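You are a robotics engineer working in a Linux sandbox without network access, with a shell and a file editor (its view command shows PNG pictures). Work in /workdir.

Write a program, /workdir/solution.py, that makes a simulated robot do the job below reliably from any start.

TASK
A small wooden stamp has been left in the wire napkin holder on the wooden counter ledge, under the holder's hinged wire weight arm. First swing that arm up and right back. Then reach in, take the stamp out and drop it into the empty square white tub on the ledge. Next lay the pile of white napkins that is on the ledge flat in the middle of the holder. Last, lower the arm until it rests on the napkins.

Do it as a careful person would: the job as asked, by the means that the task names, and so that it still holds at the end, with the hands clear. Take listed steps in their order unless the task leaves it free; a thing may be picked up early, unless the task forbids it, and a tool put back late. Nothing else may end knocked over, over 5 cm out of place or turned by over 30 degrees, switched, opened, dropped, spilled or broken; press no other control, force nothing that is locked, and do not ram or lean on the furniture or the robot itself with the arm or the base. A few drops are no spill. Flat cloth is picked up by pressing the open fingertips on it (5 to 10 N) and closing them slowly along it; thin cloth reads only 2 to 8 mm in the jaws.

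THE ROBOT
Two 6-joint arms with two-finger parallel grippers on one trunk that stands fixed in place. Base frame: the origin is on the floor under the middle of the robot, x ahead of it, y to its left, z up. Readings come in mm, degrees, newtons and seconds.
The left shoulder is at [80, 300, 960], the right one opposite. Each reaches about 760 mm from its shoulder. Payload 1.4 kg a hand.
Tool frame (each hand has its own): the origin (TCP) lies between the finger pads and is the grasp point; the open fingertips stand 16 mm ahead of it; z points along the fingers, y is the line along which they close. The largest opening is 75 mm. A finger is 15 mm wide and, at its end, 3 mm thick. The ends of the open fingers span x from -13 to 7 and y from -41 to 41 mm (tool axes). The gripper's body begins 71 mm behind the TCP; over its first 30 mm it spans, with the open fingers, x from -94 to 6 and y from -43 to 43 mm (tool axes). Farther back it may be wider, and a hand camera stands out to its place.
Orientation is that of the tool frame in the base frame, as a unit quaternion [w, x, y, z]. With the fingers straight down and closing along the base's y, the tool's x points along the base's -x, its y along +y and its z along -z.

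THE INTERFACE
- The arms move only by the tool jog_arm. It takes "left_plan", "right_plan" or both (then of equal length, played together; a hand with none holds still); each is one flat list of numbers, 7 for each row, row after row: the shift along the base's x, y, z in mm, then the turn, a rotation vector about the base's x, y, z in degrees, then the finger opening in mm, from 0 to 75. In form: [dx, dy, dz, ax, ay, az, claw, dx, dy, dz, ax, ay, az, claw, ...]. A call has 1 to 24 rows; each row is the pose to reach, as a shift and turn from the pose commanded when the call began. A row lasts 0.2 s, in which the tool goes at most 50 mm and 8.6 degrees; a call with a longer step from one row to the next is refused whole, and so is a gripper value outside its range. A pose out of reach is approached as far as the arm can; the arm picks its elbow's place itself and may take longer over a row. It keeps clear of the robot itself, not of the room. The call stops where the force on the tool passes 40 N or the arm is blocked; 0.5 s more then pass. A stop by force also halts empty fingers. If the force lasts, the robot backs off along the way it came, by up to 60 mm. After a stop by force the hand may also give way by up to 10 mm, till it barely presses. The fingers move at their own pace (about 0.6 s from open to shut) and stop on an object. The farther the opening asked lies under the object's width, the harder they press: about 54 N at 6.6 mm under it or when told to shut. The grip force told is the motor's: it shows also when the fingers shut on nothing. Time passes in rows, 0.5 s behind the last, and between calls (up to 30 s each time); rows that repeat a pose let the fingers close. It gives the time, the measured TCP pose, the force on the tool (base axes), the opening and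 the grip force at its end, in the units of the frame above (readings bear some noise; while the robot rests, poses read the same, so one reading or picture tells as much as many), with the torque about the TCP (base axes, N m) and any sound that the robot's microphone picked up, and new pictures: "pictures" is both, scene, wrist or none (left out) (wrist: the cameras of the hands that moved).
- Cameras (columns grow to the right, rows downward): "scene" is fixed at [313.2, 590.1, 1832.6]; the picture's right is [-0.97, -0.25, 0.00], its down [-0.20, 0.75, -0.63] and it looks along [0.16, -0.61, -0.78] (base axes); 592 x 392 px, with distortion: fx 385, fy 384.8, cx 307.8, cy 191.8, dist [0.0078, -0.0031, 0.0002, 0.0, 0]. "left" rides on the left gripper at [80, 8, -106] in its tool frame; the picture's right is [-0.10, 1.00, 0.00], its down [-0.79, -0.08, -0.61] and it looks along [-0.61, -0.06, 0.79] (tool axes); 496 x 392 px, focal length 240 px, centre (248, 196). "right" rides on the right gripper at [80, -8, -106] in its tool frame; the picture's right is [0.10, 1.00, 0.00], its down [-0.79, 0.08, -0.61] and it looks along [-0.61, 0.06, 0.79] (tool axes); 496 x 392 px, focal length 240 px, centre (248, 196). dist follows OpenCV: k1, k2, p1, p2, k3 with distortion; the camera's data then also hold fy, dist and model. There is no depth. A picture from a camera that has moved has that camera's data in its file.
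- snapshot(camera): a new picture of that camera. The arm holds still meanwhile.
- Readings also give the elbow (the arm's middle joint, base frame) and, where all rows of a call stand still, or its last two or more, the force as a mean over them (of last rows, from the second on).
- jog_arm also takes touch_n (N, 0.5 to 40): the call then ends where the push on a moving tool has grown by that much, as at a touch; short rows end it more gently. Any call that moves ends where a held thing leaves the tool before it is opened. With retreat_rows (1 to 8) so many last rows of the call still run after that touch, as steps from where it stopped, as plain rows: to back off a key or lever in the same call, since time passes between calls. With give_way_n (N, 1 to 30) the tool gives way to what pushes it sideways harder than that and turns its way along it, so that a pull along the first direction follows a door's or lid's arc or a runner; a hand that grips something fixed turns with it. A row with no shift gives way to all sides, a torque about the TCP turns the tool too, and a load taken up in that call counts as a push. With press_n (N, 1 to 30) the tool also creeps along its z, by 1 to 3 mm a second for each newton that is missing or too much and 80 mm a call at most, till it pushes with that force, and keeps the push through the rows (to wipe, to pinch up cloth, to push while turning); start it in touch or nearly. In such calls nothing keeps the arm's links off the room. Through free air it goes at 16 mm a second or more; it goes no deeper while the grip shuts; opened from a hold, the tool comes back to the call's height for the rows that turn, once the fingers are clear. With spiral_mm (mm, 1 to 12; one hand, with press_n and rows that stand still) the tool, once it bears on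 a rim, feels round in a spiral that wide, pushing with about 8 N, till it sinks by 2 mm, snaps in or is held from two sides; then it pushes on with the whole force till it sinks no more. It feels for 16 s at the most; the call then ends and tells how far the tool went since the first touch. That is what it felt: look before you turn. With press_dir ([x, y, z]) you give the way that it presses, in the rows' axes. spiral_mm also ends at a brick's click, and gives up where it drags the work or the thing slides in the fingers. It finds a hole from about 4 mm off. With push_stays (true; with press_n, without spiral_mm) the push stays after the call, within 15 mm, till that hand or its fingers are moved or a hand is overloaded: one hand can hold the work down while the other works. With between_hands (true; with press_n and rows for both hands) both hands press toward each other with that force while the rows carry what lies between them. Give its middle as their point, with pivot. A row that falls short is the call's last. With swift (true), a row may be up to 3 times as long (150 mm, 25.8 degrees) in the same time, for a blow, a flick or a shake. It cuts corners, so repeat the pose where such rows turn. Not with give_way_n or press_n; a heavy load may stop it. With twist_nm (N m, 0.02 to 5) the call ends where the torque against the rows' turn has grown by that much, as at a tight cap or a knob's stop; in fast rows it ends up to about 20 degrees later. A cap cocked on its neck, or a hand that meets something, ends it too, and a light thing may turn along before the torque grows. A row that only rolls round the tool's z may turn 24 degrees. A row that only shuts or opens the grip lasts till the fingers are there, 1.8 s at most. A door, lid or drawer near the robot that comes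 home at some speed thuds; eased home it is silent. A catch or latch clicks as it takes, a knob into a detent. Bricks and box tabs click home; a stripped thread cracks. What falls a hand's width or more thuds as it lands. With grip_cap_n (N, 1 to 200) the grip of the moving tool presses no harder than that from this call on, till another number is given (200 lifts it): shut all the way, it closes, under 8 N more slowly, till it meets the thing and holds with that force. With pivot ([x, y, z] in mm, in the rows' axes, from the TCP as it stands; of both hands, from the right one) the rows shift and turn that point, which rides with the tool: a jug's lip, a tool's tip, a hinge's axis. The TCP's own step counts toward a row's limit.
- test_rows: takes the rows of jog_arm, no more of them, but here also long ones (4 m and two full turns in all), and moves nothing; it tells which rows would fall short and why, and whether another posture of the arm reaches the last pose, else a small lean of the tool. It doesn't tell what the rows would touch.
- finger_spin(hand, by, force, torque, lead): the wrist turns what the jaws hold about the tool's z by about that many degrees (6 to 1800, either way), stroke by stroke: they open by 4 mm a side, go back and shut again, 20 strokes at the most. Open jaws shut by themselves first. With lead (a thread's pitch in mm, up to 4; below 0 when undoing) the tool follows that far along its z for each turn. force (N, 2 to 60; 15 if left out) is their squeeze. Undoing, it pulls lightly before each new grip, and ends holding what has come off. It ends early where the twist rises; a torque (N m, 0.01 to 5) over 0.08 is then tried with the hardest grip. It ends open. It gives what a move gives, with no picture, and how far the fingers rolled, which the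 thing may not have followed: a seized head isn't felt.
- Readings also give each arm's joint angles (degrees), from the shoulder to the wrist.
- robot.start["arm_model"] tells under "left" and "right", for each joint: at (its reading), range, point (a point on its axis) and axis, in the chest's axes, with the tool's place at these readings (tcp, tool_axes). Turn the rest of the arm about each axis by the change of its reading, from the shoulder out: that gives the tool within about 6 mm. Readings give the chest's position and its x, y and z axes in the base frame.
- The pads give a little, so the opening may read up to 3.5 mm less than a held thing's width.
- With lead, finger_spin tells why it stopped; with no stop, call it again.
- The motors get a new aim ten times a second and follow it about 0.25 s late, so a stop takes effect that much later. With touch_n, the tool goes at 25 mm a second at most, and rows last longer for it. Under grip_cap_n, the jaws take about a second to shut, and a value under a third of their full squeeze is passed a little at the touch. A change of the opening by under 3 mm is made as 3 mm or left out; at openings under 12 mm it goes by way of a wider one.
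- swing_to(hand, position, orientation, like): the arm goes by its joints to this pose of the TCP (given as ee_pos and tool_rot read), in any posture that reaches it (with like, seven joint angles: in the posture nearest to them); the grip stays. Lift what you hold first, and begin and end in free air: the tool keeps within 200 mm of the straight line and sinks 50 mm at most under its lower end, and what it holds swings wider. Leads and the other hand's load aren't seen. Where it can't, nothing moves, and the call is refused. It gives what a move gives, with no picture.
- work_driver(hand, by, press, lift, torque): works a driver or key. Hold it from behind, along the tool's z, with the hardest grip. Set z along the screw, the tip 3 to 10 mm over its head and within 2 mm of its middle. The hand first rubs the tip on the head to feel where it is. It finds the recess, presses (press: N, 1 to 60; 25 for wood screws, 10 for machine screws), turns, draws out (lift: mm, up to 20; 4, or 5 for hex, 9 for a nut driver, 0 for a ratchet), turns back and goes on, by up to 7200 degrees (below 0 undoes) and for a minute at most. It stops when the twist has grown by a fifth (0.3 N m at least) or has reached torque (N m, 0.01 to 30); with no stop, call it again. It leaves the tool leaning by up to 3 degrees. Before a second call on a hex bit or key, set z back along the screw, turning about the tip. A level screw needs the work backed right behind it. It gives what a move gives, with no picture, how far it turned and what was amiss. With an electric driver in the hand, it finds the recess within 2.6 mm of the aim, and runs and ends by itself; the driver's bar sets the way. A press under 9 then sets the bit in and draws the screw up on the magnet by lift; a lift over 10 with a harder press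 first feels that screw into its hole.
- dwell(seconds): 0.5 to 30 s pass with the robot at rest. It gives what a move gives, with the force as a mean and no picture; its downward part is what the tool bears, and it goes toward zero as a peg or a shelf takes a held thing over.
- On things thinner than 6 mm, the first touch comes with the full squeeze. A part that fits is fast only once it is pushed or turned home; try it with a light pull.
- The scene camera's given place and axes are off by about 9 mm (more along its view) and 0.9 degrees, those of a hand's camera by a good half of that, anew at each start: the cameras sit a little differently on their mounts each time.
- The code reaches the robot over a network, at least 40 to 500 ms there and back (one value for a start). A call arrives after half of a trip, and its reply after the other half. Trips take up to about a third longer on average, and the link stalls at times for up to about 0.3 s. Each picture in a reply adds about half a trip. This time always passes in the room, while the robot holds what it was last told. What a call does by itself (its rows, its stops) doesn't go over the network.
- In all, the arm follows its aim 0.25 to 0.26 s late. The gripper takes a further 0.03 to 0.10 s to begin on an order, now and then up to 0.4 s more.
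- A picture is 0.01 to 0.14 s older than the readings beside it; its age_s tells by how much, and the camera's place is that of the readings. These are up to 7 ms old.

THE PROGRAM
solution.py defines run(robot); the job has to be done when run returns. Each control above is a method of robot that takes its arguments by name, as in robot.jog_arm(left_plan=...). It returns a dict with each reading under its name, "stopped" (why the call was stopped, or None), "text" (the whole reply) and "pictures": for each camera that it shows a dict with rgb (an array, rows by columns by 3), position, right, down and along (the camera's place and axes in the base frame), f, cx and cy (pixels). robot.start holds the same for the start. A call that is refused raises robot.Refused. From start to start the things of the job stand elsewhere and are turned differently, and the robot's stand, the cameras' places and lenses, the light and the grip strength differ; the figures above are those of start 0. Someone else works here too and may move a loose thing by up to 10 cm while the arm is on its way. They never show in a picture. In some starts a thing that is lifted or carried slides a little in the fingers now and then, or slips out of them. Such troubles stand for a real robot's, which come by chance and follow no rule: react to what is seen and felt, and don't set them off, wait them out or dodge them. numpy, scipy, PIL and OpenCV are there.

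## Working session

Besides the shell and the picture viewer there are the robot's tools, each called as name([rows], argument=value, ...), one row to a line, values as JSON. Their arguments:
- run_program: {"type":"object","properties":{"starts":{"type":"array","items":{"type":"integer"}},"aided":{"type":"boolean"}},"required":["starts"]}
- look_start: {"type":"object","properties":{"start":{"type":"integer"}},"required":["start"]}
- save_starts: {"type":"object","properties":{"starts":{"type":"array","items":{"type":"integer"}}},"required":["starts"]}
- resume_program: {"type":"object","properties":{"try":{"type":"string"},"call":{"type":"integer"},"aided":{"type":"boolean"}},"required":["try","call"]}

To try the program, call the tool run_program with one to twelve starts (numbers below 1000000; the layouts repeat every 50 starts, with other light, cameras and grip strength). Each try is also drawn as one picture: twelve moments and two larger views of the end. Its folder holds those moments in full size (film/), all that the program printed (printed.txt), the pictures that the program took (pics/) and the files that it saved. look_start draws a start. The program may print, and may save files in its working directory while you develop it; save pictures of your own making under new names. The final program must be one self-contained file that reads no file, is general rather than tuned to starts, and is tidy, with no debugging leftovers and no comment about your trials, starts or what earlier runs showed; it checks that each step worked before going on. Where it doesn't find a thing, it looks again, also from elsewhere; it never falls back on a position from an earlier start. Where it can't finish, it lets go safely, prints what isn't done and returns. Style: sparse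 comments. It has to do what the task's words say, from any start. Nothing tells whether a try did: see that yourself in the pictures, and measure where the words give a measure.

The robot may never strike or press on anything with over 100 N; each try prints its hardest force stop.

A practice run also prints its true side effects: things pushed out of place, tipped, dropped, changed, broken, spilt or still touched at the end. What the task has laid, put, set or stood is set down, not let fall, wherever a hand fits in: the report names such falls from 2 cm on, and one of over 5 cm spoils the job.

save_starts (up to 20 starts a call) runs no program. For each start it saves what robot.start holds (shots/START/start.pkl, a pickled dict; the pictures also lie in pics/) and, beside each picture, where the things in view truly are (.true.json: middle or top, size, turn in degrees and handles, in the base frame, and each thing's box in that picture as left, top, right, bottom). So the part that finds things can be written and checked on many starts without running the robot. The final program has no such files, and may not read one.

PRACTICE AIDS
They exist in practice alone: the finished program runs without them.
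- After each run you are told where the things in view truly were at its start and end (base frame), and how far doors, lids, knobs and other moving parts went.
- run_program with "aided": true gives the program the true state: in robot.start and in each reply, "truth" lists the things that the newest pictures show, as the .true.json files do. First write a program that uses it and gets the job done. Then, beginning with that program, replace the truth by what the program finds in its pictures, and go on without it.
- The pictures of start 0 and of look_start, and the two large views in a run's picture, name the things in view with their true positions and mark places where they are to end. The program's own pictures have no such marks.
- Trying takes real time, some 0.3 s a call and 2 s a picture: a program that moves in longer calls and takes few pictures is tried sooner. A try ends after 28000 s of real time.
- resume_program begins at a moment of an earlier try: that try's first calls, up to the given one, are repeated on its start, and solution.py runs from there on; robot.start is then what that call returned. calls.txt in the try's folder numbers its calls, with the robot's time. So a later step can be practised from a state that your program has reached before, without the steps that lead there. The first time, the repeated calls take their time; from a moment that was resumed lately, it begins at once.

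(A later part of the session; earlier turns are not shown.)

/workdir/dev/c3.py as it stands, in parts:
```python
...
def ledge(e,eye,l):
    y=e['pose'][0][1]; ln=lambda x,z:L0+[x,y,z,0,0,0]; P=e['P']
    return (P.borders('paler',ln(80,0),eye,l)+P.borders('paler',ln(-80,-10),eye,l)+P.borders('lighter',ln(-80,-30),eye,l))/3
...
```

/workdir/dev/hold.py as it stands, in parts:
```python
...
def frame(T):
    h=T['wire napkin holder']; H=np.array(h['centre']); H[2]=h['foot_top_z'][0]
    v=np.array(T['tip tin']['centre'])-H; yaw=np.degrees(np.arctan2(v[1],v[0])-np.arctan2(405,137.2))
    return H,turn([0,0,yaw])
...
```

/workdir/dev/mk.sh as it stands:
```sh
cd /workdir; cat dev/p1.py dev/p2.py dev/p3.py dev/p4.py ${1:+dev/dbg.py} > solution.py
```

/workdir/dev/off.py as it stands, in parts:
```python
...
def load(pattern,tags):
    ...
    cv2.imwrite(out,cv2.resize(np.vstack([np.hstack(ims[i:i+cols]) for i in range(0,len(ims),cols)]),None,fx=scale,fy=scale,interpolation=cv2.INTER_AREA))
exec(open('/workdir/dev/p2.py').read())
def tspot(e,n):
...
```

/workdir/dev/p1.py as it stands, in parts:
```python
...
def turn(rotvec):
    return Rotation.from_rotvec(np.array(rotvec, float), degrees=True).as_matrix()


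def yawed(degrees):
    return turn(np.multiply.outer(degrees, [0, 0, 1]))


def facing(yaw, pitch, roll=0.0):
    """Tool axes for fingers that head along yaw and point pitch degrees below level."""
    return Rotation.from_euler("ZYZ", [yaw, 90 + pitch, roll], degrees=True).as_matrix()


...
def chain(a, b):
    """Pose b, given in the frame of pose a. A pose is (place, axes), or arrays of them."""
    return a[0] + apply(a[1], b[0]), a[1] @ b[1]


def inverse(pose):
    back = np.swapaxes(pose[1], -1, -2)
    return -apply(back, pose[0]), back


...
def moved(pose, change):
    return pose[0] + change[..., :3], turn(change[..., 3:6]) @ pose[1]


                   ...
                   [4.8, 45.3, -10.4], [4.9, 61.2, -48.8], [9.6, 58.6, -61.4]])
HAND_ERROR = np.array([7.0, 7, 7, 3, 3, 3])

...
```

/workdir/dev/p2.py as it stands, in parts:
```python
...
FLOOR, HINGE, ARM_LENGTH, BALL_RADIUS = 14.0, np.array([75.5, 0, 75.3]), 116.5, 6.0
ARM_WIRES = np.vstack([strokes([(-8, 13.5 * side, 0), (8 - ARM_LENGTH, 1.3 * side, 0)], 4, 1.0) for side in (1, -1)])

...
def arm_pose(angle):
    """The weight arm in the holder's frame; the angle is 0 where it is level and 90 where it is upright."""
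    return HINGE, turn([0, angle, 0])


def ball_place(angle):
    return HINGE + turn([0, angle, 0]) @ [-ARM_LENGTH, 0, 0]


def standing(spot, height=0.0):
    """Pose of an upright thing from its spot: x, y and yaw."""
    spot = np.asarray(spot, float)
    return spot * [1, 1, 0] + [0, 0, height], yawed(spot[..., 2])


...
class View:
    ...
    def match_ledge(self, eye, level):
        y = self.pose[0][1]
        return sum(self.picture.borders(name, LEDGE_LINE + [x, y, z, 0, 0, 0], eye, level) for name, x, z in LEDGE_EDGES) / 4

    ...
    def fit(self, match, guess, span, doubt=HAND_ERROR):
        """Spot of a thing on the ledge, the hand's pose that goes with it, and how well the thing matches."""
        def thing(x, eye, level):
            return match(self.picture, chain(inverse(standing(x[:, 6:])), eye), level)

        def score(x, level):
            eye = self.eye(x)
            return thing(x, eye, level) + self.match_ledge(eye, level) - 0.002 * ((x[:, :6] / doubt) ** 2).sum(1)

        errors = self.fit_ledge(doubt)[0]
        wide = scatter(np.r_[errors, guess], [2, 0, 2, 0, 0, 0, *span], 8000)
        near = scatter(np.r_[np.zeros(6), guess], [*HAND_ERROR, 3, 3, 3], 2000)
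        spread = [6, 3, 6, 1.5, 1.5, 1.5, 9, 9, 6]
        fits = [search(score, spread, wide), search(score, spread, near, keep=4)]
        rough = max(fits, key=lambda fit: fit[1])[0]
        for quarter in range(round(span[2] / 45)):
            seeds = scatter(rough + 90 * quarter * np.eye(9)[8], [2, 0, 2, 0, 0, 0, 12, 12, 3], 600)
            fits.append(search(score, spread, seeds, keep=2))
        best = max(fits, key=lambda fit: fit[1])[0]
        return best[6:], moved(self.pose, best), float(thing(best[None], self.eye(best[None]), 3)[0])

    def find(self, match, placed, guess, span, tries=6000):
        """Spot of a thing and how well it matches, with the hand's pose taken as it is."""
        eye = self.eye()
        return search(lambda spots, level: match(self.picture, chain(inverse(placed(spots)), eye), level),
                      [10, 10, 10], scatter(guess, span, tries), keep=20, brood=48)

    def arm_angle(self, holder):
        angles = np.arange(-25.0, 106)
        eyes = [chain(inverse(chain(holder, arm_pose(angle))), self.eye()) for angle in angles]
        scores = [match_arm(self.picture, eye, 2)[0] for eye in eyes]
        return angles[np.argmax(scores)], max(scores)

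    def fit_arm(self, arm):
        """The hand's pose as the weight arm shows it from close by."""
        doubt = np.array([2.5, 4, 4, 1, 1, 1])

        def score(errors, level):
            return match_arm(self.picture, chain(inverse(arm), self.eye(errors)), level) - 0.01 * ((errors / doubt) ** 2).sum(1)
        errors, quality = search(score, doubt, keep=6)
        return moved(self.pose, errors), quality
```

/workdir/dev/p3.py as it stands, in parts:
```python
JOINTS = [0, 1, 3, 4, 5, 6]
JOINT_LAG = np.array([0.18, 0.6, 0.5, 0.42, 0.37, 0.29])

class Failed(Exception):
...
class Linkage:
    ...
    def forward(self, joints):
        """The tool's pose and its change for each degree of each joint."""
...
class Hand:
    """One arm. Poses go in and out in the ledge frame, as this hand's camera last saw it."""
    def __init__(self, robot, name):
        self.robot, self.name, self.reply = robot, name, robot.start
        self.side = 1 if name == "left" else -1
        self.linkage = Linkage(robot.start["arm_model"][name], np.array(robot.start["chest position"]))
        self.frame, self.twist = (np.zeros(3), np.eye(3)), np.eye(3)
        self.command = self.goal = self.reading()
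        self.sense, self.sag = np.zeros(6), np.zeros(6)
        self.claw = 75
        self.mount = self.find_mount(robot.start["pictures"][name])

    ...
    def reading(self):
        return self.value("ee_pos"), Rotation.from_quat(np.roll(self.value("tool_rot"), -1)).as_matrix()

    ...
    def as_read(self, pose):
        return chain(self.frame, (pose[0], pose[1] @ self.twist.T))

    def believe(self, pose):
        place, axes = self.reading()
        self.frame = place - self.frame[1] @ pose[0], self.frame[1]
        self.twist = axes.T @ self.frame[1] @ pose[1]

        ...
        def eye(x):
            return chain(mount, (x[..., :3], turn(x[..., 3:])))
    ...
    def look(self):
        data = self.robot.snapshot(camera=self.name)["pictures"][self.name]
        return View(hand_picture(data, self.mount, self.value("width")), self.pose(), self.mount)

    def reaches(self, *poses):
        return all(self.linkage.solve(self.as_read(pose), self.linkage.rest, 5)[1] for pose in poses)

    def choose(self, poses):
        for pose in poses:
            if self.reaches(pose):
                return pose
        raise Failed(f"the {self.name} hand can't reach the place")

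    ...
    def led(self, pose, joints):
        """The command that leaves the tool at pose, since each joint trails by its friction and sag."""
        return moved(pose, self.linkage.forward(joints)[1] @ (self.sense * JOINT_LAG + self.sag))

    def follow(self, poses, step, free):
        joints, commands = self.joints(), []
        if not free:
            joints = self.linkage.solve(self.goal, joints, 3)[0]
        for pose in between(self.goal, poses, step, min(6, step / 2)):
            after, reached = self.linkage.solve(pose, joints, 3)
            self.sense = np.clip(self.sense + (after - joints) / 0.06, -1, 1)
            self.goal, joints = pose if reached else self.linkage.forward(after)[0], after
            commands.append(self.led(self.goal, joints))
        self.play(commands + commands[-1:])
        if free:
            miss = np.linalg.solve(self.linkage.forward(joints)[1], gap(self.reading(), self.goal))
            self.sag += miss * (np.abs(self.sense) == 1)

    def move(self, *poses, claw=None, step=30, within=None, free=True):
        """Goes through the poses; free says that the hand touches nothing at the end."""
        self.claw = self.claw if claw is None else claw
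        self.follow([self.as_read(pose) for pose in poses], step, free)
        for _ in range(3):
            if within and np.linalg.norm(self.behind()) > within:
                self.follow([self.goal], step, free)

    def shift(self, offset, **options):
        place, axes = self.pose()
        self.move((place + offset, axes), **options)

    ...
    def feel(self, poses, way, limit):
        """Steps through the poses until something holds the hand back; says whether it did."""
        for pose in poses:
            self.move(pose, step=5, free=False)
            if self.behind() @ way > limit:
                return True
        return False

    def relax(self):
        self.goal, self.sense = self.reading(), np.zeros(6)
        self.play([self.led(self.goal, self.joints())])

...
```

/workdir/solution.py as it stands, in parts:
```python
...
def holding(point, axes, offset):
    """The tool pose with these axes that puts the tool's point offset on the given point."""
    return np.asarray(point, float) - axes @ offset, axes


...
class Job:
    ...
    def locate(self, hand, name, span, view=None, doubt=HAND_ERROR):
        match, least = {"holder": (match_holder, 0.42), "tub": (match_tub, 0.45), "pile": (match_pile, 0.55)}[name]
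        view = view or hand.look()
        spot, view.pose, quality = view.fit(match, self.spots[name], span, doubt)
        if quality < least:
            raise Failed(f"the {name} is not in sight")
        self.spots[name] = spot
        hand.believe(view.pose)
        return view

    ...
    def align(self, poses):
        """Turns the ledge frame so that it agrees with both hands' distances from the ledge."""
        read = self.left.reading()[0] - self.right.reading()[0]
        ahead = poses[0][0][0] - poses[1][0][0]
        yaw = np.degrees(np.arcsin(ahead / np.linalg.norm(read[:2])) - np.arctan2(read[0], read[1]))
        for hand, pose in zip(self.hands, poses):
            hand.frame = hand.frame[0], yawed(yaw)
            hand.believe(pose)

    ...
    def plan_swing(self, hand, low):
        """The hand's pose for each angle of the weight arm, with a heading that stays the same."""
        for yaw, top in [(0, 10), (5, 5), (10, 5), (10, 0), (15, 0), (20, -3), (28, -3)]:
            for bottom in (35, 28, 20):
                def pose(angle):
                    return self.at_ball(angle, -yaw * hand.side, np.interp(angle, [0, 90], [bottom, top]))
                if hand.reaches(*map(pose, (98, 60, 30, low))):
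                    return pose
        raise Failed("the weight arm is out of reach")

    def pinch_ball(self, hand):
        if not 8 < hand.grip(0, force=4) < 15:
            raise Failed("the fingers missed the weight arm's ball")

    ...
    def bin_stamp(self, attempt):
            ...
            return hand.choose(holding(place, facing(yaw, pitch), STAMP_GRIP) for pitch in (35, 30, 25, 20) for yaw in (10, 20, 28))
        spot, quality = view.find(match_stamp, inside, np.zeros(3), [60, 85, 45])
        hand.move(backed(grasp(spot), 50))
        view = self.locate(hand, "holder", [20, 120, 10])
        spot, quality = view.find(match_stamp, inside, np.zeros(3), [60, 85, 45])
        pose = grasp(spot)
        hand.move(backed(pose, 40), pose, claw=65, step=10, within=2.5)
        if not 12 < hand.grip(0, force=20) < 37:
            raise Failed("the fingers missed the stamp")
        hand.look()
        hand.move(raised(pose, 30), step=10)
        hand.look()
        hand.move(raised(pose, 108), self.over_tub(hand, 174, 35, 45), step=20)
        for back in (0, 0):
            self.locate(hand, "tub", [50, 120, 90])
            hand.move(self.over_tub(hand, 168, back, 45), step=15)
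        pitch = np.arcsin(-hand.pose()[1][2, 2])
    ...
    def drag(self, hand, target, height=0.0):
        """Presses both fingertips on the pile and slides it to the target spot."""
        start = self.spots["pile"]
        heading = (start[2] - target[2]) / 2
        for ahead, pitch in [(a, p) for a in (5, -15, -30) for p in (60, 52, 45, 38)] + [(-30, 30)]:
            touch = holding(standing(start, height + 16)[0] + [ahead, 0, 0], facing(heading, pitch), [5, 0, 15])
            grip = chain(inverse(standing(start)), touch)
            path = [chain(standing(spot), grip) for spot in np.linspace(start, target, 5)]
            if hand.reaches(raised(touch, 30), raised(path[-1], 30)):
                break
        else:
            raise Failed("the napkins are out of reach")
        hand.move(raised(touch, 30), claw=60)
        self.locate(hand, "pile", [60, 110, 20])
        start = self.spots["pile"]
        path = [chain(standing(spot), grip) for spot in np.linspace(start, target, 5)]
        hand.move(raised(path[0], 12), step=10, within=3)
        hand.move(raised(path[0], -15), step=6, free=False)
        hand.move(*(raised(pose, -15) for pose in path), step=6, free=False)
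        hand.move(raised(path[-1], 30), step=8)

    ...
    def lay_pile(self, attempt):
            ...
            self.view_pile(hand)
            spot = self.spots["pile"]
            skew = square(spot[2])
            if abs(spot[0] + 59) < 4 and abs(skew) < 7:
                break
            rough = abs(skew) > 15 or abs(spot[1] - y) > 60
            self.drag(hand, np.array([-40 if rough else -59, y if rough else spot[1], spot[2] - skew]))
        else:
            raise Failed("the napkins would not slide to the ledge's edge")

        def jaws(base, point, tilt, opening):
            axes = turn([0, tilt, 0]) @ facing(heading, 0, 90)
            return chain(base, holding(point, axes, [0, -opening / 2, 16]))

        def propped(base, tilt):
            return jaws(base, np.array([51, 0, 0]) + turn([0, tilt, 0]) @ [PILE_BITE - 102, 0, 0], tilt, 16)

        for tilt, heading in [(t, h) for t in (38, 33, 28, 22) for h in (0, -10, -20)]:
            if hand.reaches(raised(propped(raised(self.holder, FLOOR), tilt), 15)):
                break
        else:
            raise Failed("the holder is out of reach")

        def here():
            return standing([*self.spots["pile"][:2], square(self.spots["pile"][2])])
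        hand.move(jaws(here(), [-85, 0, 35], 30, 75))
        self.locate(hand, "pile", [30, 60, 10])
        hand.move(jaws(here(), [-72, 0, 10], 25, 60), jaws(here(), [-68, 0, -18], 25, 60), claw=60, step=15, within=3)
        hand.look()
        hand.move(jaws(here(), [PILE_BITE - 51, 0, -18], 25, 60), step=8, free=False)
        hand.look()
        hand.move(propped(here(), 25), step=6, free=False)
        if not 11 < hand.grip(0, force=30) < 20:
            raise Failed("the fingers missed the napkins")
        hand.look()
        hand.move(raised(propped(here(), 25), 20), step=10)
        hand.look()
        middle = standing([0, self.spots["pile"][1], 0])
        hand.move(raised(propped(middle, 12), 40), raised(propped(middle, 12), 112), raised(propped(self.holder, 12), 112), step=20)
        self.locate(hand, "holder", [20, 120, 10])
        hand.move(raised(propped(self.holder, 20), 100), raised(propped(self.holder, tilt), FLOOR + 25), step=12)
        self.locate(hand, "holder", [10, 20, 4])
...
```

View /workdir/start0/pics/000_scene.png

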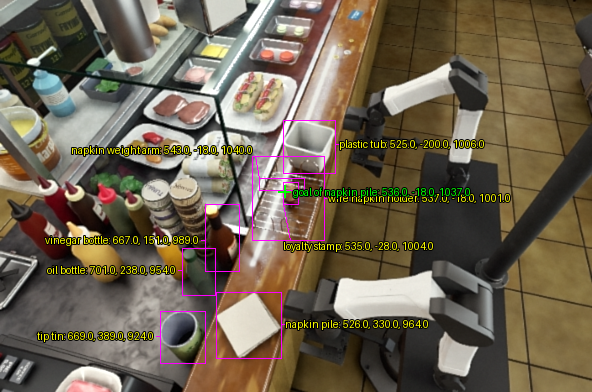

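```bash
cd /workdir && cat runs/012_start2/log.txt | tail -75; ls runs/012_start2; cat dev/show.py; cat dev/c5.py
```

```text
R park:2 (-228 -309 179) p54 lag (2.3 -0.6 -1.4) w75.0
L view_side:2 (-139 277 176) p50 lag (-1.1 1.2 -0.7) w75.0
   look 2 l view_side:4/locate:2
   fit pile (-11.1 296 66) err (3.8 0.4 1.8 -1.0 1.1 -0.5) q 0.93
L view_pile:2 (-68 296 102) p58 lag (1.6 0.3 -1.9) w75.0
   look 3 l view_pile:3/locate:2
   fit pile (-10.4 298 66) err (0.5 -0.4 -2.7 0.3 -0.1 0.1) q 0.93
L  (-4.2 300 51) p60 lag (0.7 -1.4 0.3) w70.0
        F (-7.3 -0.1 -2.4) M (0.1 -0.3 0.4) lead (-0.1 0.6 -0.2 0.0 -0.4 -0.4) tip (-1.1 299 36)
L  (-2.6 299 36) p60 lag (-0.9 -0.4 0.2) w70.0
        F (1.3 -0.2 1.7) M (0.3 0.6 0.5) lead (0.0 -0.8 1.0 -0.9 -0.3 -0.3) tip (0.5 298 21)
      TRUE pile (-8.2 295 8.0) y66 t0
L  (-1.4 298 35) p58 lag (-2.1 1.0 -13.7) w70.0
        F (5.6 0.3 5.8) M (-0.7 1.4 0.2) lead (-0.0 0.5 1.5 -1.0 0.1 -0.3) tip (2.2 297 19.8)
      TRUE pile (-1.2 293 8.0) y66 t0
L  (5.0 297 33) p55 lag (-8.5 1.9 -27) w70.0
        F (4.8 -0.5 11.1) M (-1.8 1.4 -0.2) lead (0.1 1.6 1.9 0.5 0.9 -0.3) tip (9.3 296 18.1)
      TRUE pile (8.8 291 7.0) y65 t0
L  (14.1 294 31) p52 lag (-17.6 4.4 -40) w70.0
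        F (0.7 0.2 11.9) M (-2.9 1.2 -1.4) lead (0.0 3.0 2.7 2.3 1.4 -0.7) tip (19.2 293 16.5)
      TRUE pile (10.8 300 8.0) y67 t0
L  (15.9 306 32) p52 lag (-19.4 12.9 -41) w70.0
        F (-4.2 -1.9 5.9) M (-0.1 0.5 -1.2) lead (-0.9 2.1 2.4 2.9 2.5 -0.1) tip (21 306 17.4)
      TRUE pile (16.9 321 8.0) y73 t0
L  (21 329 32) p51 lag (-25 11.2 -41) w70.0
        F (-3.2 -2.6 7.4) M (0.3 0.4 -0.9) lead (-0.9 2.8 1.5 4.2 2.0 0.0) tip (27 329 17.2)
      TRUE pile (18.9 339 8.0) y76 t0
L  (24 348 32) p51 lag (-28 12.7 -41) w69.7
        F (-3.0 -4.2 6.3) M (1.8 -0.1 -0.5) lead (-1.2 2.3 2.1 5.1 2.3 0.4) tip (30 348 17.3)
      TRUE pile (18.0 361 8.0) y80 t0
L  (24 370 32) p51 lag (-28 11.3 -41) w69.7
        F (-2.4 -4.2 5.9) M (1.8 0.4 -1.0) lead (-1.2 2.3 2.0 5.1 1.9 0.5) tip (30 371 17.5)
      TRUE pile (14.0 366 8.0) y80 t0
L  (20 375 33) p49 lag (-35 6.6 -41) w70.0
        F (4.4 -1.7 6.6) M (1.1 -0.8 -0.5) lead (-1.0 1.1 2.4 6.6 1.1 0.2) tip (26 376 18.0)
      TRUE pile (7.0 370 8.0) y80 t0
L  (13.0 378 32) p49 lag (-37 3.1 -41) w70.0
        F (4.9 -1.0 6.2) M (1.7 -1.0 -1.0) lead (-0.7 0.6 2.8 7.1 0.8 0.3) tip (19.1 379 17.7)
      TRUE pile (-3.0 372 8.0) y81 t0
L  (2.8 380 32) p49 lag (-37 1.2 -41) w70.0
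        F (5.9 -0.3 6.1) M (1.1 -1.2 -0.6) lead (-0.6 0.8 2.4 7.4 0.7 0.5) tip (8.9 381 17.5)
      TRUE pile (-11.0 374 8.0) y81 t0
L  (-6.0 382 32) p49 lag (-38 -0.4 -41) w70.0
        F (6.6 -0.3 7.6) M (1.2 -1.1 -0.3) lead (-0.5 0.6 2.6 7.5 0.5 0.4) tip (0.1 383 17.6)
      TRUE pile (-22 375 8.0) y81 t0
L  (-16.1 383 32) p49 lag (-38 -1.7 -41) w70.0
        F (5.5 -0.1 5.7) M (1.2 -1.6 -0.1) lead (-0.4 0.6 2.6 7.5 0.4 0.2) tip (-10.0 384 17.5)
L  (-14.2 382 34) p48 lag (-1.9 1.1 -2.2) w70.0
        F (-3.7 -0.7 -1.5) M (0.2 -0.4 0.3) lead (-0.0 0.1 0.3 -0.0 0.1 -0.0) tip (-8.0 383 19.7)
L  (-13.5 380 64) p48 lag (-0.7 1.7 0.5) w70.0
        F (-0.3 0.5 -2.2) M (0.4 -0.4 0.1) lead (-0.0 -0.8 -0.1 -0.1 -0.5 -0.2) tip (-7.3 381 49)
L  (-13.1 379 65) p48 lag (-0.4 1.4 1.6) w70.0
        F (-1.1 0.4 -2.3) M (0.5 -0.7 -0.1) lead (0.1 -0.5 -0.6 0.4 -0.4 -0.0) tip (-6.8 380 51)
L  (-13.1 379 65) p48 lag (-0.4 1.4 1.6) w70.0
L  (-12.8 377 66) p48 lag (-0.3 1.7 2.0) w70.0
        F (-1.0 0.9 -2.8) M (0.3 -0.5 -0.1) lead (-0.0 -0.4 -0.5 0.4 -0.6 -0.1) tip (-6.5 378 52)
L  (-12.8 377 66) p48 lag (-0.3 1.7 2.0) w70.0
L  (-13.5 376 60) p48 lag (0.7 1.4 3.5) w70.0
        F (3.1 1.2 0.4) M (0.0 0.3 0.3) lead (0.2 -0.3 -0.1 -0.1 -0.1 -0.2) tip (-7.2 377 45)
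L  (-13.5 376 60) p48 lag (0.7 1.4 3.5) w70.0
L  (-13.7 373 54) p48 lag (0.2 2.4 2.2) w70.0
        F (3.7 1.0 2.0) M (0.3 0.5 -0.2) lead (-0.0 -0.6 0.7 -0.9 -0.4 -0.2) tip (-7.5 374 40)
L  (-13.7 373 54) p48 lag (0.2 2.4 2.2) w70.0
L  (-13.8 372 55) p48 lag (0.2 1.5 1.3) w70.0
        F (1.0 -0.3 -1.6) M (0.4 -0.2 -0.1) lead (0.1 -0.5 -0.5 0.2 -0.3 -0.1) tip (-7.6 373 40)
L  (-13.8 372 55) p48 lag (0.2 1.5 1.3) w70.0
L  (-13.2 370 51) p48 lag (-0.6 1.7 2.1) w70.0
        F (3.9 0.9 1.3) M (0.3 0.2 0.2) lead (0.1 -0.5 0.4 -0.3 -0.2 -0.0) tip (-7.0 371 37)
L  (-13.2 370 51) p48 lag (-0.6 1.7 2.1) w70.0
L  (-13.6 370 57) p48 lag (0.4 0.2 0.5) w70.0
        F (-0.8 0.0 -2.1) M (0.2 -0.3 0.1) lead (0.2 -0.7 -0.1 -0.1 -0.3 -0.1) tip (-7.4 371 42)
L  (-13.6 370 57) p48 lag (0.4 0.2 0.5) w70.0
L  (-14.6 369 46) p48 lag (1.0 1.0 4.6) w70.0
        F (3.7 1.1 1.2) M (0.0 1.0 0.7) lead (0.2 -0.2 -0.4 0.2 -0.3 -0.0) tip (-8.4 370 31)
L  (-14.6 369 46) p48 lag (1.0 1.0 4.6) w70.0
calls.txt
film
film.png
log.pkl
log.txt
pics
printed.txt
solution.py
import sys,pickle,cv2,numpy as np
# out scale cols run:index...
ims=[]
for a in sys.argv[4:]:
    r,i=a.split(':'); L=pickle.load(open(f'runs/{r}/log.pkl','rb'))[0]
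    for j in (range(len(L)) if i=='' else map(int,i.split(','))):
        im=np.ascontiguousarray(L[j]['pic']['rgb'][::-1,::-1,::-1]); im=cv2.resize(im,None,fx=float(sys.argv[2]),fy=float(sys.argv[2]),interpolation=cv2.INTER_AREA)
        cv2.putText(im,f"{r[9:]} {j} {L[j]['tag']}",(4,14),0,0.5,(0,255,0),1); ims.append(im)
c=int(sys.argv[3])
while len(ims)%c: ims.append(ims[0]*0)
cv2.imwrite(sys.argv[1],np.vstack([np.hstack(ims[i:i+c]) for i in range(0,len(ims),c)]))
from off import *
from multiprocessing import Pool
cv2.setNumThreads(1)
def one(i):
    e,n,match,guess,span,doubt,pose=J[i]
    t=time.time(); sp,ps,v=View(e['P'],pose,e['mt']).fit(match,guess,span,doubt); d=sp-tspot(e,n); k=360 if n[0]=='n' else 90; d[2]=(d[2]+k/2)%k-k/2
    g=gap(e['pose'],ps); d[1]-=g[1]; return d,g,v,time.time()-t
J=[]
for e in load('010_*',('in','holder','side','pile','pile2','pile3','tub','tub2','tub3')):
    t=e['tag']; L=e['cam']=='left'
    if t=='in': J.append((e,'wire napkin holder',match_holder,[0,0,0],[8,200,3],np.array([35,7,10,3,3,5.]),(e['read'][0]-[560,0,955],e['read'][1])))
    if t=='holder': J.append((e,'wire napkin holder',match_holder,[0,50,0],[15,100,8],HAND_ERROR,e['pose']))
    if L and t in('side','pile','pile2'): J.append((e,'napkin pile',match_pile,[-10,300,0],[60,170,180],HAND_ERROR,e['pose']))
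    if not L and t in('side','tub','tub2','tub3'): J.append((e,'plastic tub',match_tub,[0,-300,0],[50,170,90],HAND_ERROR,e['pose']))
J=[j for j in J if j[1][0] in sys.argv[1]]
with Pool(2) as p: R=p.map(one,range(len(J)))
G={}
for j,r in zip(J,R): G.setdefault((j[1],j[0]['tag']),[]).append((j[0],*r))
for k,v in G.items():
    d=np.array([a[1] for a in v]); ok=(np.abs(d)<[10,20,6]).all(1); s=np.array([a[3] for a in v])
    print(k,ok.sum(),len(v),'mean',d[ok].mean(0),'sd',d[ok].std(0),'score',(np.percentile(s[ok],[0,50,100])*100).round(),'t %.1f'%np.mean([a[4] for a in v]))
    for a,o in zip(v,ok):
        if not o: print('    ',a[0]['s'],a[0]['i'],a[1],a[2],round(a[3],2))
```

```bash
cd /workdir && grep -n "" runs/011_start2/log.txt | sed -n 1,75p | cut -c1-150
```

```text
1:FRAME (552 -1.0 948) 0.15
2:      TRUE arm 7.4 holder (0.0 0.0 46) y-0 t0 stamp (-2.0 -10.0 48) y-0 t0 tub (2.3 -255 50) y127 t0 pile (-9.2 296 8.0) y66 t0
3:L survey:3 (391 181 1134) p48 lag (-0.9 -0.7 1.1) w75.0
4:R survey:3 (390 -180 1133) p48 lag (-0.5 0.4 2.1) w75.0
5:   look 0 l survey:8
6:   fit holder (2.2 -5.3 -0.4) err (1.3 3.9 12.1 -0.6 -0.4 1.7) q 0.69
7:   look 1 r survey:8
8:   fit holder (1.5 -8.6 -1.1) err (-1.3 -8.4 3.3 -4.8 3.3 -0.7) q 0.70
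9:   yaw 0.41
10:L raise_arm:2/park:2 (-230 306 193) p49 lag (2.2 -1.2 -0.9) w75.0
11:R raise_arm:3/view_holder:3 (-114 -51 138) p48 lag (-0.4 -0.5 -2.6) w75.0
12:   look 2 r raise_arm:3/view_holder:4/locate:2
13:   fit holder (0.0 -7.1 -0.2) err (10.2 -7.6 -11.6 -0.8 -1.5 2.1) q 0.82
14:R raise_arm:6 (-85 -7.1 115) p34 lag (2.6 0.4 1.0) w60.1
15:   look 3 r raise_arm:7/locate:2
16:   fit holder (2.0 -6.2 1.0) err (4.0 1.2 0.4 -2.3 -0.8 1.0) q 0.96
17:   angle 7.00 0.24
18:R raise_arm:9 (-61 -6.6 102) p33 lag (-2.5 -0.7 2.5) w45.1
19:   look 4 r raise_arm:10/locate:2
20:   fit holder (6.3 -12.0 -0.9) err (2.9 -1.5 -1.0 0.1 -0.0 -1.8) q 1.03
21:   angle 30.00 0.26
22:   fit_arm (0.5 -1.7 -4.8 0.1 0.5 -0.1) q 0.40
23:R raise_arm:13 (-44 -11.8 96) p33 lag (2.2 0.6 -1.9) w29.9
24:R raise_arm:13 (-41 -10.9 92) p33 lag (-0.7 -0.3 1.7) w29.9
25:R raise_arm:13 (-43 -10.1 96) p33 lag (1.0 -1.1 -2.2) w29.9
26:R raise_arm:13 (-42 -10.3 94) p33 lag (-0.3 -0.9 -0.2) w29.9
27:R raise_arm:14/pinch_ball:1 (-42 -10.7 91) p33 lag (0.0 -0.5 2.8) w11.7
28:   look 5 r raise_arm:15
29:   fit_arm (-0.3 8.5 0.9 -0.2 -0.3 -0.6) q 0.27
30:      TRUE arm 88.6 holder (2.0 1.0 46) y-0 t0 stamp (-1.0 -10.0 48) y-0 t0
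31:R raise_arm:16 (68 -15.7 197) p10 lag (0.6 2.7 -4.8) w11.7
32:      TRUE arm 90.9
33:R raise_arm:17 (72 -15.9 197) p10 lag (0.3 2.9 -5.2) w11.7
34:      TRUE arm 91.8
35:R raise_arm:17 (75 -16.4 197) p9 lag (1.1 3.3 -5.1) w11.7
36:      TRUE arm 92.7
37:R raise_arm:17 (76 -16.6 197) p10 lag (2.4 3.5 -5.1) w11.7
38:      TRUE stamp (-1.0 -9.0 48) y-0 t0
39:R raise_arm:17 (77 -16.5 196) p10 lag (4.6 3.3 -4.7) w11.7
40:   look 6 r raise_arm:18
41:      TRUE stamp (-1.0 -10.0 48) y-0 t0
42:R raise_arm:19/let_go:1 (77 -16.7 198) p10 lag (0.4 0.2 -1.6) w11.7
43:      TRUE stamp (-1.0 -9.0 48) y-0 t0
44:R raise_arm:19/let_go:2 (76 -15.4 197) p10 lag (1.0 -1.0 -1.2) w39.6
45:R raise_arm:19/let_go:3 (47 -14.8 199) p11 lag (-0.8 0.1 4.0) w39.6
46:   look 7 r raise_arm:20
47:R raise_arm:21 (-24 -11.7 211) p10 lag (0.0 0.3 -1.1) w39.6
48:R raise_arm:22/view_holder:3 (-109 -53 138) p47 lag (-0.8 -2.1 -3.1) w74.8
49:   look 8 r raise_arm:22/view_holder:4/locate:2
50:   fit holder (0.9 -12.9 0.0) err (-9.1 -6.9 1.1 2.2 1.1 0.4) q 0.84
51:   angle 7.00 0.21
52:R bin_stamp:2/view_side:2 (-141 -295 174) p50 lag (1.0 2.4 0.9) w74.8
53:   look 9 r bin_stamp:2/view_side:4/locate:2
54:   fit tub (-1.2 -282 36) err (-2.3 2.9 5.1 0.9 1.4 -1.4) q 0.86
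55:R bin_stamp:3/view_holder:3 (-114 -54 133) p48 lag (-0.1 -3.5 1.6) w74.8
56:   look 10 r bin_stamp:3/view_holder:4/locate:2
57:   fit holder (1.7 -15.7 0.0) err (4.5 -6.2 -4.7 -0.7 -1.2 1.3) q 0.86
58:   find stamp (-0.5 -9.1 0.1) q 0.92
59:R bin_stamp:12 (-41 -35 90) p35 lag (0.6 2.3 1.9) w74.8
60:   look 11 r bin_stamp:13/locate:2
61:   fit holder (3.2 -15.3 2.0) err (4.5 1.0 -2.7 -0.6 0.2 2.0) q 0.98
62:   find stamp (-1.6 -9.8 0.8) q 0.96
63:R bin_stamp:16 (-0.1 -24 67) p34 lag (0.3 -1.5 -3.0) w65.8
64:R bin_stamp:16 (-1.0 -25 65) p35 lag (1.2 -0.8 -1.1) w65.8
65:      TRUE stamp (-1.0 -7.0 49) y-0 t4
66:R bin_stamp:17 (-0.7 -25 65) p35 lag (0.9 -0.3 -1.0) w29.9
67:   look 12 r bin_stamp:19
68:      TRUE stamp (3.0 -8.0 70) y3 t11
69:R bin_stamp:20 (1.5 -26 93) p35 lag (-1.3 0.9 0.9) w30.1
70:   look 13 r bin_stamp:21
71:      TRUE stamp (-47 -260 147) y-9 t10
72:R bin_stamp:22 (-39 -283 166) p46 lag (0.6 0.7 6.2) w29.9
73:   look 14 r bin_stamp:24/locate:2
74:   fit tub (2.4 -278 -53) err (5.7 2.7 -2.2 1.7 1.3 -2.0) q 0.63
75:      TRUE stamp (-8.7 -258 153) y-6 t11
```

```bash
cd /workdir && python - <<'EOF'
import re
def sub(f,a,b,n=1):
    s=open(f).read(); assert a in s,(f,a); open(f,'w').write(s.replace(a,b) if n==0 else s.replace(a,b,n))
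sub('dev/p1.py','HAND_ERROR = np.array([7.0, 7, 7, 3, 3, 3])','HAND_ERROR = np.array([7, 0.2, 7, 3, 3, 3])')
sub('dev/p2.py','(-8, 13.5 * side, 0), (8 - ARM_LENGTH, 1.3 * side, 0)','(-8, 19 * side, 0), (8 - ARM_LENGTH, 1.5 * side, 0)')
sub('dev/p2.py','''            return thing(x, eye, level) + self.match_ledge(eye, level) - 0.002 * ((x[:, :6] / doubt) ** 2).sum(1)
''','''            stays = np.exp(-((x[:, 6] - guess[0]) / 6) ** 2 - ((x[:, 8] - guess[2]) / 3) ** 2)
            return thing(x, eye, level) + self.match_ledge(eye, level) + 0.03 * stays - 0.004 * ((x[:, :6] / doubt) ** 2).sum(1)
''')
sub('dev/p2.py','spread = [6, 3, 6, 1.5, 1.5, 1.5, 9, 9, 6]','spread = [6, 0.3, 6, 1.5, 1.5, 1.5, 9, 9, 6]')
sub('dev/p2.py','[*HAND_ERROR, 3, 3, 3], 2000)','[*HAND_ERROR, 3, 8, 3], 2000)')
sub('dev/p2.py','doubt = np.array([2.5, 4, 4, 1, 1, 1])','doubt = np.array([5, 5, 7, 1, 1, 1])')
sub('dev/p3.py','JOINT_LAG = np.array([0.18, 0.6, 0.5, 0.42, 0.37, 0.29])','JOINT_LAG = np.array([0.16, 0.53, 0.44, 0.37, 0.33, 0.26])\nSTIFFNESS = np.array([1.4, 1.4, 1.4, 0.175, 0.175, 0.175])')
sub('dev/p3.py','self.sense, self.sag = np.zeros(6), np.zeros(6)','self.sense, self.sag, self.push = np.zeros(6), np.zeros(6), np.zeros(3)')
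sub('dev/p3.py','''        """The command that leaves the tool at pose, since each joint trails by its friction and sag."""
        return moved(pose, self.linkage.forward(joints)[1] @ (self.sense * JOINT_LAG + self.sag))
''','''        """The command that leaves the tool at pose, since each joint trails by its friction, sag and load."""
        jacobian = self.linkage.forward(joints)[1]
        torque = np.degrees(self.push @ jacobian[:3]) / 1000
        return moved(pose, jacobian @ (self.sense * JOINT_LAG + self.sag + torque / STIFFNESS))
''')
sub('dev/p3.py','self.sag += miss * (np.abs(self.sense) == 1)','self.sag += 0.7 * miss * (np.abs(self.sense) == 1)')
sub('dev/p3.py','''                self.goal = self.reading()
                self.command''','''                self.goal, self.push = self.reading(), np.zeros(3)
                self.command''')
sub('dev/p3.py','''    def shift(self''','''    def press(self, poses, force):
        self.push = self.frame[1] @ force
        self.move(*poses, step=7, free=False)

    def shift(self''')
sub('dev/p3.py','self.goal, self.sense = self.reading(), np.zeros(6)','self.goal, self.sense, self.push = self.reading(), np.zeros(6), np.zeros(3)')
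EOF
cat > dev/ed.py <<'EOF'
def sub(f,a,b,n=1):
    f='/workdir/dev/'+f+'.py'; s=open(f).read(); assert a in s,(f,a); open(f,'w').write(s.replace(a,b) if n==0 else s.replace(a,b,n))
def put(f,name,text):
    "replace the def/class block called name"
    import re
    f='/workdir/dev/'+f+'.py'; L=open(f).read().split('\n')
    i=[k for k,l in enumerate(L) if re.match(r'\s*(def|class) '+name+r'\b',l)]; assert len(i)==1,(name,i); i=i[0]
    ind=len(L[i])-len(L[i].lstrip()); j=i+1
    while j<len(L) and (not L[j].strip() or len(L[j])-len(L[j].lstrip())>ind): j+=1
    while not L[j-1].strip(): j-=1
    if not text:
        while j<len(L) and not L[j].strip(): j+=1
    open(f,'w').write('\n'.join(L[:i]+(text.strip('\n').split('\n') if text else [])+L[j:]))
EOF
cat > dev/p4.py <<'EOF'


BALL_GRIP = np.array([-1.5, 0, 9])
STAMP_GRIP = np.array([-3, 0, 0])
FINGERTIPS = np.array([5, 0, 15])
KNOB_HEIGHT = 52
PILE_BITE = 22
DRAG_FORCE = 5.0


def holding(point, axes, offset):
    """The tool pose with these axes that puts the tool's point offset on the given point."""
    return np.asarray(point, float) - axes @ offset, axes


def backed(pose, distance):
    return pose[0] - distance * pose[1][:, 2], pose[1]


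def raised(pose, height):
    return pose[0] + [0, 0, height], pose[1]


def square(angle):
    return (angle + 45) % 90 - 45


class Job:
    def __init__(self, robot):
        self.left, self.right = self.hands = Hand(robot, "left"), Hand(robot, "right")
        self.spots = {}
        self.arm_hand = None

    @property
    def holder(self):
        return standing(self.spots["holder"])

    def inside(self, spots):
        return chain(self.holder, standing(spots, FLOOR))

    def locate(self, hand, name, span):
        match, least = {"holder": (match_holder, 0.42), "tub": (match_tub, 0.45), "pile": (match_pile, 0.55)}[name]
        view = hand.look()
        spot, view.pose, quality = view.fit(match, self.spots[name], span)
        if quality < least:
            raise Failed(f"the {name} is not in sight")
        self.spots[name] = spot
        hand.believe(view.pose)
        return view

    def approach(self, hand, name, span, pose, **options):
        """Goes to a pose by a thing and looks, until the thing is where it was last seen."""
        for _ in range(4):
            before = self.spots[name]
            hand.move(pose(), **options)
            view = self.locate(hand, name, span)
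            if np.linalg.norm((self.spots[name] - before)[:2]) < 15:
                return view
        raise Failed(f"the {name} doesn't stay in its place")

    def park(self, hand):
        hand.claw = 75
        hand.follow([(np.array([330, 300 * hand.side, 1135.0]), facing(0, 50))], 40, True)

    def survey(self, attempt):
        for hand in self.hands:
            y = 300 * hand.side
            hand.move((np.array([285, y, 1000]), facing(0, 85)), (np.array([300, y, 1115]), facing(0, 62)),
                      (np.array([390, 0.6 * y, 1135]), facing(-28 * hand.side, 48)), step=40)
        fits = []
        for hand in self.hands:
            hand.frame = np.array([560.0, 0, 955]), np.eye(3)
            fits.append(hand.look().fit(match_holder, np.zeros(3), [10, 220, 4], np.array([35, 0.2, 12, 3, 3, 5])))
        self.spots["holder"] = max(fits, key=lambda fit: fit[2])[0]
        self.align([fit[1] for fit in fits])
        self.arm_hand = self.left if self.left.as_read(self.holder)[0][1] > 0 else self.right
        self.park(self.right if self.arm_hand is self.left else self.left)

    def align(self, poses):
        """Turns the ledge frame so that it agrees with both hands' distances from the ledge."""
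        read = self.left.reading()[0] - self.right.reading()[0]
        ahead = poses[0][0][0] - poses[1][0][0]
        yaw = np.degrees(np.arcsin(ahead / np.linalg.norm(read[:2])) - np.arctan2(read[0], read[1]))
        for hand, pose in zip(self.hands, poses):
            hand.frame = hand.frame[0], yawed(yaw)
            hand.believe(pose)

    def view_holder(self, hand, attempt=0):
        x, y, z, yaw = [(-115, 45, 135, 18), (-120, 90, 140, 32), (-130, 10, 135, 5)][attempt % 3]
        place = np.array([x, y * hand.side, z])
        hand.move(hand.choose(chain(self.holder, (place, facing(-yaw * hand.side, pitch))) for pitch in range(48, 20, -3)), claw=75)
        return self.locate(hand, "holder", [20, 120, 10])

    def plan_swing(self, hand, low):
        """The hand's pose for each angle of the weight arm, with a heading that stays the same."""
        def pose(angle):
            axes = facing(-yaw * hand.side, np.interp(angle, [0, 90], [bottom, top]))
            return chain(self.holder, holding(ball_place(angle), axes, BALL_GRIP))

        for yaw, top in [(0, 10), (5, 5), (10, 5), (10, 0), (15, 0), (20, -3), (28, -3)]:
            for bottom in (35, 28, 20):
                if hand.reaches(*map(pose, (98, 60, 30, low))):
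                    return pose
        raise Failed("the weight arm is out of reach")

    def pinch_ball(self, hand):
        hand.relax()
        if not 8 < hand.grip(0, force=4) < 15:
            raise Failed("the fingers missed the weight arm's ball")

    def let_go(self, hand, claw, distance):
        hand.relax()
        hand.grip(claw)
        hand.move(backed(hand.pose(), distance), step=12)

    def sight_ball(self, hand, swing, distance, claw):
        """Lines the hand up with the ball of the raised arm."""
        hand.move(backed(swing(95), distance), claw=claw, step=12, within=2.5)
        pose, quality = hand.look().fit_arm(chain(self.holder, arm_pose(95)))
        if quality < 0.3:
            raise Failed("the weight arm is not up")
        hand.believe(pose)

    def raise_arm(self, attempt):
        hand = self.arm_hand
        spot, quality = self.view_holder(hand, attempt).find(match_stamp, self.inside, np.zeros(3), [60, 85, 45])
        angle = np.degrees(np.arctan2(FLOOR + 69.5 - HINGE[2], HINGE[0] - 15 - spot[0]))
        swing = self.plan_swing(hand, angle)
        self.approach(hand, "holder", [20, 120, 10], lambda: backed(swing(angle), 40), claw=60)
        self.approach(hand, "holder", [10, 20, 4], lambda: backed(swing(angle), 20), claw=45, step=10)
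        hand.move(swing(angle), claw=30, step=6, within=2)
        self.pinch_ball(hand)
        hand.look()
        hand.move(*map(swing, np.linspace(angle, 90, 22)), step=12, free=False)
        self.let_go(hand, 45, 20)
        self.sight_ball(hand, swing, 30, 45)
        hand.move(raised(backed(swing(95), 30), -2), claw=4, step=6, within=2)
        hand.feel([raised(backed(swing(95), d), -2) for d in range(18, -10, -3)], self.holder[1][:, 0], 3.5)
        self.sight_ball(hand, swing, 30, 45)
        hand.move(backed(swing(95), 110))
        if hand is self.left:
            self.park(hand)

    def view_side(self, hand, name, attempt=0):
        y = self.spots["holder"][1] + hand.side * (280, 380, 200)[attempt % 3]
        hand.move(hand.choose((np.array([-140, y, 175]), facing(0, pitch)) for pitch in range(50, 20, -5)), claw=75)
        self.spots[name] = np.array([0, y, 0])
        self.locate(hand, name, [70, 200, 180 if name == "pile" else 90])

    def over_tub(self, hand, height, back=-6):
        place = standing(self.spots["tub"], height)[0] - [back, 0, 0]
        return hand.choose(holding(place, facing(yaw, pitch), STAMP_GRIP) for pitch in range(45, 5, -3) for yaw in (0, 15, -10))

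    def bin_stamp(self, attempt):
        hand = self.right
        self.view_side(hand, "tub", attempt)
        view = self.view_holder(hand, attempt)

        def grasp():
            place = raised(self.inside(spot), KNOB_HEIGHT)[0]
            return hand.choose(holding(place, facing(yaw, pitch), STAMP_GRIP) for pitch in (35, 30, 25, 20) for yaw in (10, 20, 28))
        spot, quality = view.find(match_stamp, self.inside, np.zeros(3), [60, 85, 45])
        view = self.approach(hand, "holder", [20, 120, 10], lambda: backed(grasp(), 50))
        spot, quality = view.find(match_stamp, self.inside, np.zeros(3), [60, 85, 45])
        pose = grasp()
        hand.move(backed(pose, 40), pose, claw=65, step=10, within=2.5)
        hand.relax()
        if not 12 < hand.grip(0, force=25) < 37:
            raise Failed("the fingers missed the stamp")
        hand.move(raised(pose, 30), step=10)
        hand.move(raised(pose, 108), self.over_tub(hand, 174, 35), step=20)
        self.locate(hand, "tub", [50, 120, 90])
        self.approach(hand, "tub", [50, 120, 90], lambda: self.over_tub(hand, 168, 10), step=15)
        pitch = np.arcsin(-self.over_tub(hand, 168)[1][2, 2])
        hand.move(self.over_tub(hand, 164), self.over_tub(hand, 125 - 42 * np.tan(pitch)), step=10)
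        hand.grip(44)
        hand.move(self.over_tub(hand, 160), step=15)
        hand.move(hand.choose((standing(self.spots["tub"], 175)[0] + [-30, 20, 0], facing(0, pitch, -90)) for pitch in range(60, 5, -5)), claw=75)
        self.locate(hand, "tub", [30, 30, 10])
        self.park(hand)

    def drag(self, hand, target, height=0.0):
        """Presses both fingertips on the pile and slides it to the target spot."""
        def touch():
            return holding(standing(self.spots["pile"], height + 16)[0] + [ahead, 0, 0], facing(heading, pitch), FINGERTIPS)

        def path(pose):
            grip = chain(inverse(standing(self.spots["pile"])), pose)
            return [chain(standing(spot), grip) for spot in np.linspace(self.spots["pile"], target, 5)]

        heading = (self.spots["pile"][2] - target[2]) / 2
        for ahead, pitch in [(a, p) for a in (5, -15, -30) for p in (60, 52, 45, 38)] + [(-30, 30)]:
            if hand.reaches(raised(touch(), 30), raised(path(touch())[-1], 30)):
                break
        else:
            raise Failed("the napkins are out of reach")
        self.approach(hand, "pile", [60, 110, 20], lambda: raised(touch(), 30), claw=70)
        hand.move(raised(touch(), 8), step=10, within=3)
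        hand.press([touch()], [0, 0, -DRAG_FORCE])
        poses = path((hand.pose()[0], touch()[1]))
        for _ in range(4):
            miss = (path(poses[0])[-1][0] - hand.pose()[0]) * [1, 1, 0]
            if np.linalg.norm(miss) < 3:
                break
            if _ == 0:
                force = DRAG_FORCE * (0.6 * miss / np.linalg.norm(miss) - [0, 0, 1])
                hand.press(poses, force)
            else:
                poses[-1] = poses[-1][0] + miss, poses[-1][1]
                hand.press(poses[-1:], force)
        hand.relax()
        hand.shift([0, 0, 30], step=8)

    def view_pile(self, hand):
        def pose():
            place = standing(self.spots["pile"], 90)[0] - [45, 0, 0]
            return hand.choose((place, facing(0, pitch)) for pitch in range(58, 20, -4))
        self.approach(hand, "pile", [60, 110, 180], pose, claw=75)

    def lay_pile(self, attempt):
        hand = self.left
        self.view_side(hand, "pile", attempt)
        y = self.spots["holder"][1] + 260
        for _ in range(5):
            self.view_pile(hand)
            spot = self.spots["pile"]
            skew = square(spot[2])
            if abs(spot[0] + 59) < 4 and abs(skew) < 12:
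                break
            if abs(skew) > 20:
                self.drag(hand, np.array([-35, y + 45 * np.sign(y - spot[1]), spot[2] - 1.2 * skew]))
            else:
                self.drag(hand, np.array([-59, np.clip(spot[1], y - 20, y + 40), spot[2] - 1.3 * skew]))
        else:
            raise Failed("the napkins would not slide to the ledge's edge")

        def jaws(base, point, tilt, opening):
            axes = turn([0, tilt, 0]) @ facing(heading, 0, 90)
            return chain(base, holding(point, axes, [0, -opening / 2, 16]))

        def propped(base, tilt):
            return jaws(base, np.array([51, 0, 0]) + turn([0, tilt, 0]) @ [PILE_BITE - 102, 0, 0], tilt, 16)

        for tilt, heading in [(t, h) for t in (38, 33, 28, 22) for h in (0, -10, -20)]:
            if hand.reaches(raised(propped(raised(self.holder, FLOOR), tilt), 15)):
                break
        else:
            raise Failed("the holder is out of reach")

        def here():
            return standing([*self.spots["pile"][:2], square(self.spots["pile"][2])])
        hand.move(jaws(here(), [-85, 0, 35], 30, 75))
        self.locate(hand, "pile", [30, 60, 10])
        hand.move(jaws(here(), [-72, 0, 10], 25, 60), jaws(here(), [-68, 0, -18], 25, 60), claw=60, step=15, within=3)
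        hand.look()
        hand.move(jaws(here(), [PILE_BITE - 51, 0, -18], 25, 60), step=8, free=False)
        hand.look()
        hand.move(propped(here(), 25), step=6, free=False)
        if not 11 < hand.grip(0, force=30) < 20:
            raise Failed("the fingers missed the napkins")
        hand.look()
        hand.move(raised(propped(here(), 25), 20), step=10)
        hand.look()
        middle = standing([0, self.spots["pile"][1], 0])
        hand.move(raised(propped(middle, 12), 40), raised(propped(middle, 12), 112), raised(propped(self.holder, 12), 112), step=20)
        self.locate(hand, "holder", [20, 120, 10])
        hand.move(raised(propped(self.holder, 20), 100), raised(propped(self.holder, tilt), FLOOR + 25), step=12)
        self.locate(hand, "holder", [10, 20, 4])
        self.right.move((self.holder[0] + [-150, -190, 150], facing(48, 45)))
        self.right.look()
        floor = raised(self.holder, FLOOR)
        hand.move(raised(propped(floor, tilt), 8), step=8, within=2)
        hand.move(raised(propped(floor, tilt), 0), step=4, free=False)
        self.right.look()
        hand.grip(50)
        self.right.look()
        hand.move(jaws(floor, [PILE_BITE - 53, 0, 9], tilt, 50), step=5, free=False)
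        self.right.look()
        hand.move(jaws(floor, [-64, 0, 9], tilt, 50), step=5, free=False)
        self.right.look()
        hand.move(jaws(floor, [-90, 0, 40], tilt, 50), jaws(floor, [-120, 30, 110], tilt, 50), step=15)
        self.park(self.right)
        view = self.view_holder(hand)
        view.find(match_pile, self.inside, np.zeros(3), [50, 50, 180])
        if hand is not self.arm_hand:
            self.park(hand)

    def lower_arm(self, attempt):
        hand = self.arm_hand
        self.view_holder(hand, attempt)
        swing = self.plan_swing(hand, -20)
        hand.move(backed(swing(95), 110), claw=45)
        self.sight_ball(hand, swing, 35, 45)
        self.sight_ball(hand, swing, 15, 35)
        hand.feel([backed(swing(95), d) for d in (8, 4, 1)], self.holder[1][:, 0], 3)
        self.pinch_ball(hand)
        hand.look()
        hand.move(*map(swing, np.linspace(95, 25, 16)), step=12, free=False)
        self.locate(hand, "holder", [10, 20, 4])
        hand.move(*map(swing, np.linspace(25, -10, 9)), step=12, free=False)
        hand.look()
        hand.feel(map(swing, np.arange(-12, -27, -1.5)), [0, 0, -1], 4)
        hand.look()
        self.let_go(hand, 35, 40)
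        self.view_holder(hand).arm_angle(self.holder)
        self.park(hand)


def run(robot):
    job = Job(robot)
    for step in (job.survey, job.raise_arm, job.bin_stamp, job.lay_pile, job.lower_arm):
        step(0)
EOF
sh dev/mk.sh d; cat dev/fake.py | head -40
```

```text
import pickle,os,sys,numpy as np
os.chdir('/tmp'); exec(open('/workdir/solution.py').read())
class R:
    Refused=Exception
    def __init__(s): s.start=pickle.load(open('/workdir/shots/2/start.pkl','rb')); s.o=dict(s.start)
    def jog_arm(s,**k):
        s.o=dict(s.o); s.o['stopped']=None
        for h in('left','right'):
            if h+'_plan' in k:
                r=np.array(k[h+'_plan'][-7:]); s.o[h+'_ee_pos']=s.o[h+'_ee_pos']+r[:3]; s.o[h+'_width']=r[6] or 13
                s.o[h+'_tool_rot']=np.roll((Rotation.from_rotvec(r[3:6],degrees=True)*Rotation.from_quat(np.roll(s.o[h+'_tool_rot'],-1))).as_quat(),1)
        return s.o
    def snapshot(s,camera): return s.start
View.fit=lambda s,m,g,*a,**k:(np.array({'holder':[0,0,0.],'tub':[0,-250,0.],'pile':[-59,260,0.]}[m.__name__[6:]]),s.pose,1.)
run(R()); print(open('/tmp/log.txt').read()[-600:])
```

run_program(starts=[2], aided=true)

```text
start 2: the program ran to its end; ended at 198 s after 124 calls; force stops 0; side effects: napkin rack arm is still touched; picture: runs/013_start2/film.png
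truly, at the start (base frame, mm): napkin weight arm middle [559.0, -1.0, 1032.0], turned to 32.1 degrees (shut 0.0, open 130.0); loyalty stamp middle [550.0, -11.0, 996.0], turned 0.0 degrees; plastic tub middle [555.0, -256.0, 998.0], turned 127.0 degrees; napkin pile middle [542.0, 295.0, 956.0], turned 66.0 degrees; wire napkin holder middle [552.0, -1.0, 994.0], turned 0.0 degrees; tip tin middle [688.0, 404.0, 916.0], turned -50.0 degrees; vinegar bottle middle [684.0, 166.0, 981.0], turned -55.0 degrees; oil bottle middle [719.0, 253.0, 946.0], turned 0.0 degrees
truly, at the end (base frame, mm): napkin weight arm middle [579.0, -3.0, 1059.0], turned to 55.8 degrees (shut 0.0, open 130.0); plastic tub middle [550.0, -260.0, 998.0], turned 127.0 degrees; napkin pile middle [578.0, -23.0, 970.0], turned 89.0 degrees; wire napkin holder middle [564.0, -3.0, 994.0], turned 0.0 degrees; vinegar bottle middle [684.0, 166.0, 981.0], turned -55.0 degrees; salmon tin middle [765.0, 135.0, 1107.0], turned -7.0 degrees; salmon tin middle [765.0, 135.0, 1068.0], turned -89.0 degrees; salmon tin middle [764.0, 135.0, 1029.0], turned -57.0 degrees; salmon tin middle [764.0, 135.0, 990.0], turned -31.0 degrees; salmon tin middle [764.0, 135.0, 951.0], turned -22.0 degrees; salmon tin middle [764.0, 135.0, 912.0], turned -24.0 degrees; tuna tin middle [848.0, 135.0, 1073.0], turned -20.0 degrees; salmon tin middle [765.0, 135.0, 873.0], turned -66.0 degrees; tuna tin middle [847.0, 135.0, 1033.0], turned -104.0 degrees; oil bottle middle [719.0, 253.0, 946.0], turned 0.0 degrees; tuna tin middle [849.0, 135.0, 993.0], turned -76.0 degrees
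truly, parts that move: napkin weight arm turns from 0 (shut) to 130 (open) degrees: 32.1 at the start, 32.1 to 121.1 on the way, 55.8 at the end
failed the holder is not in sight
```

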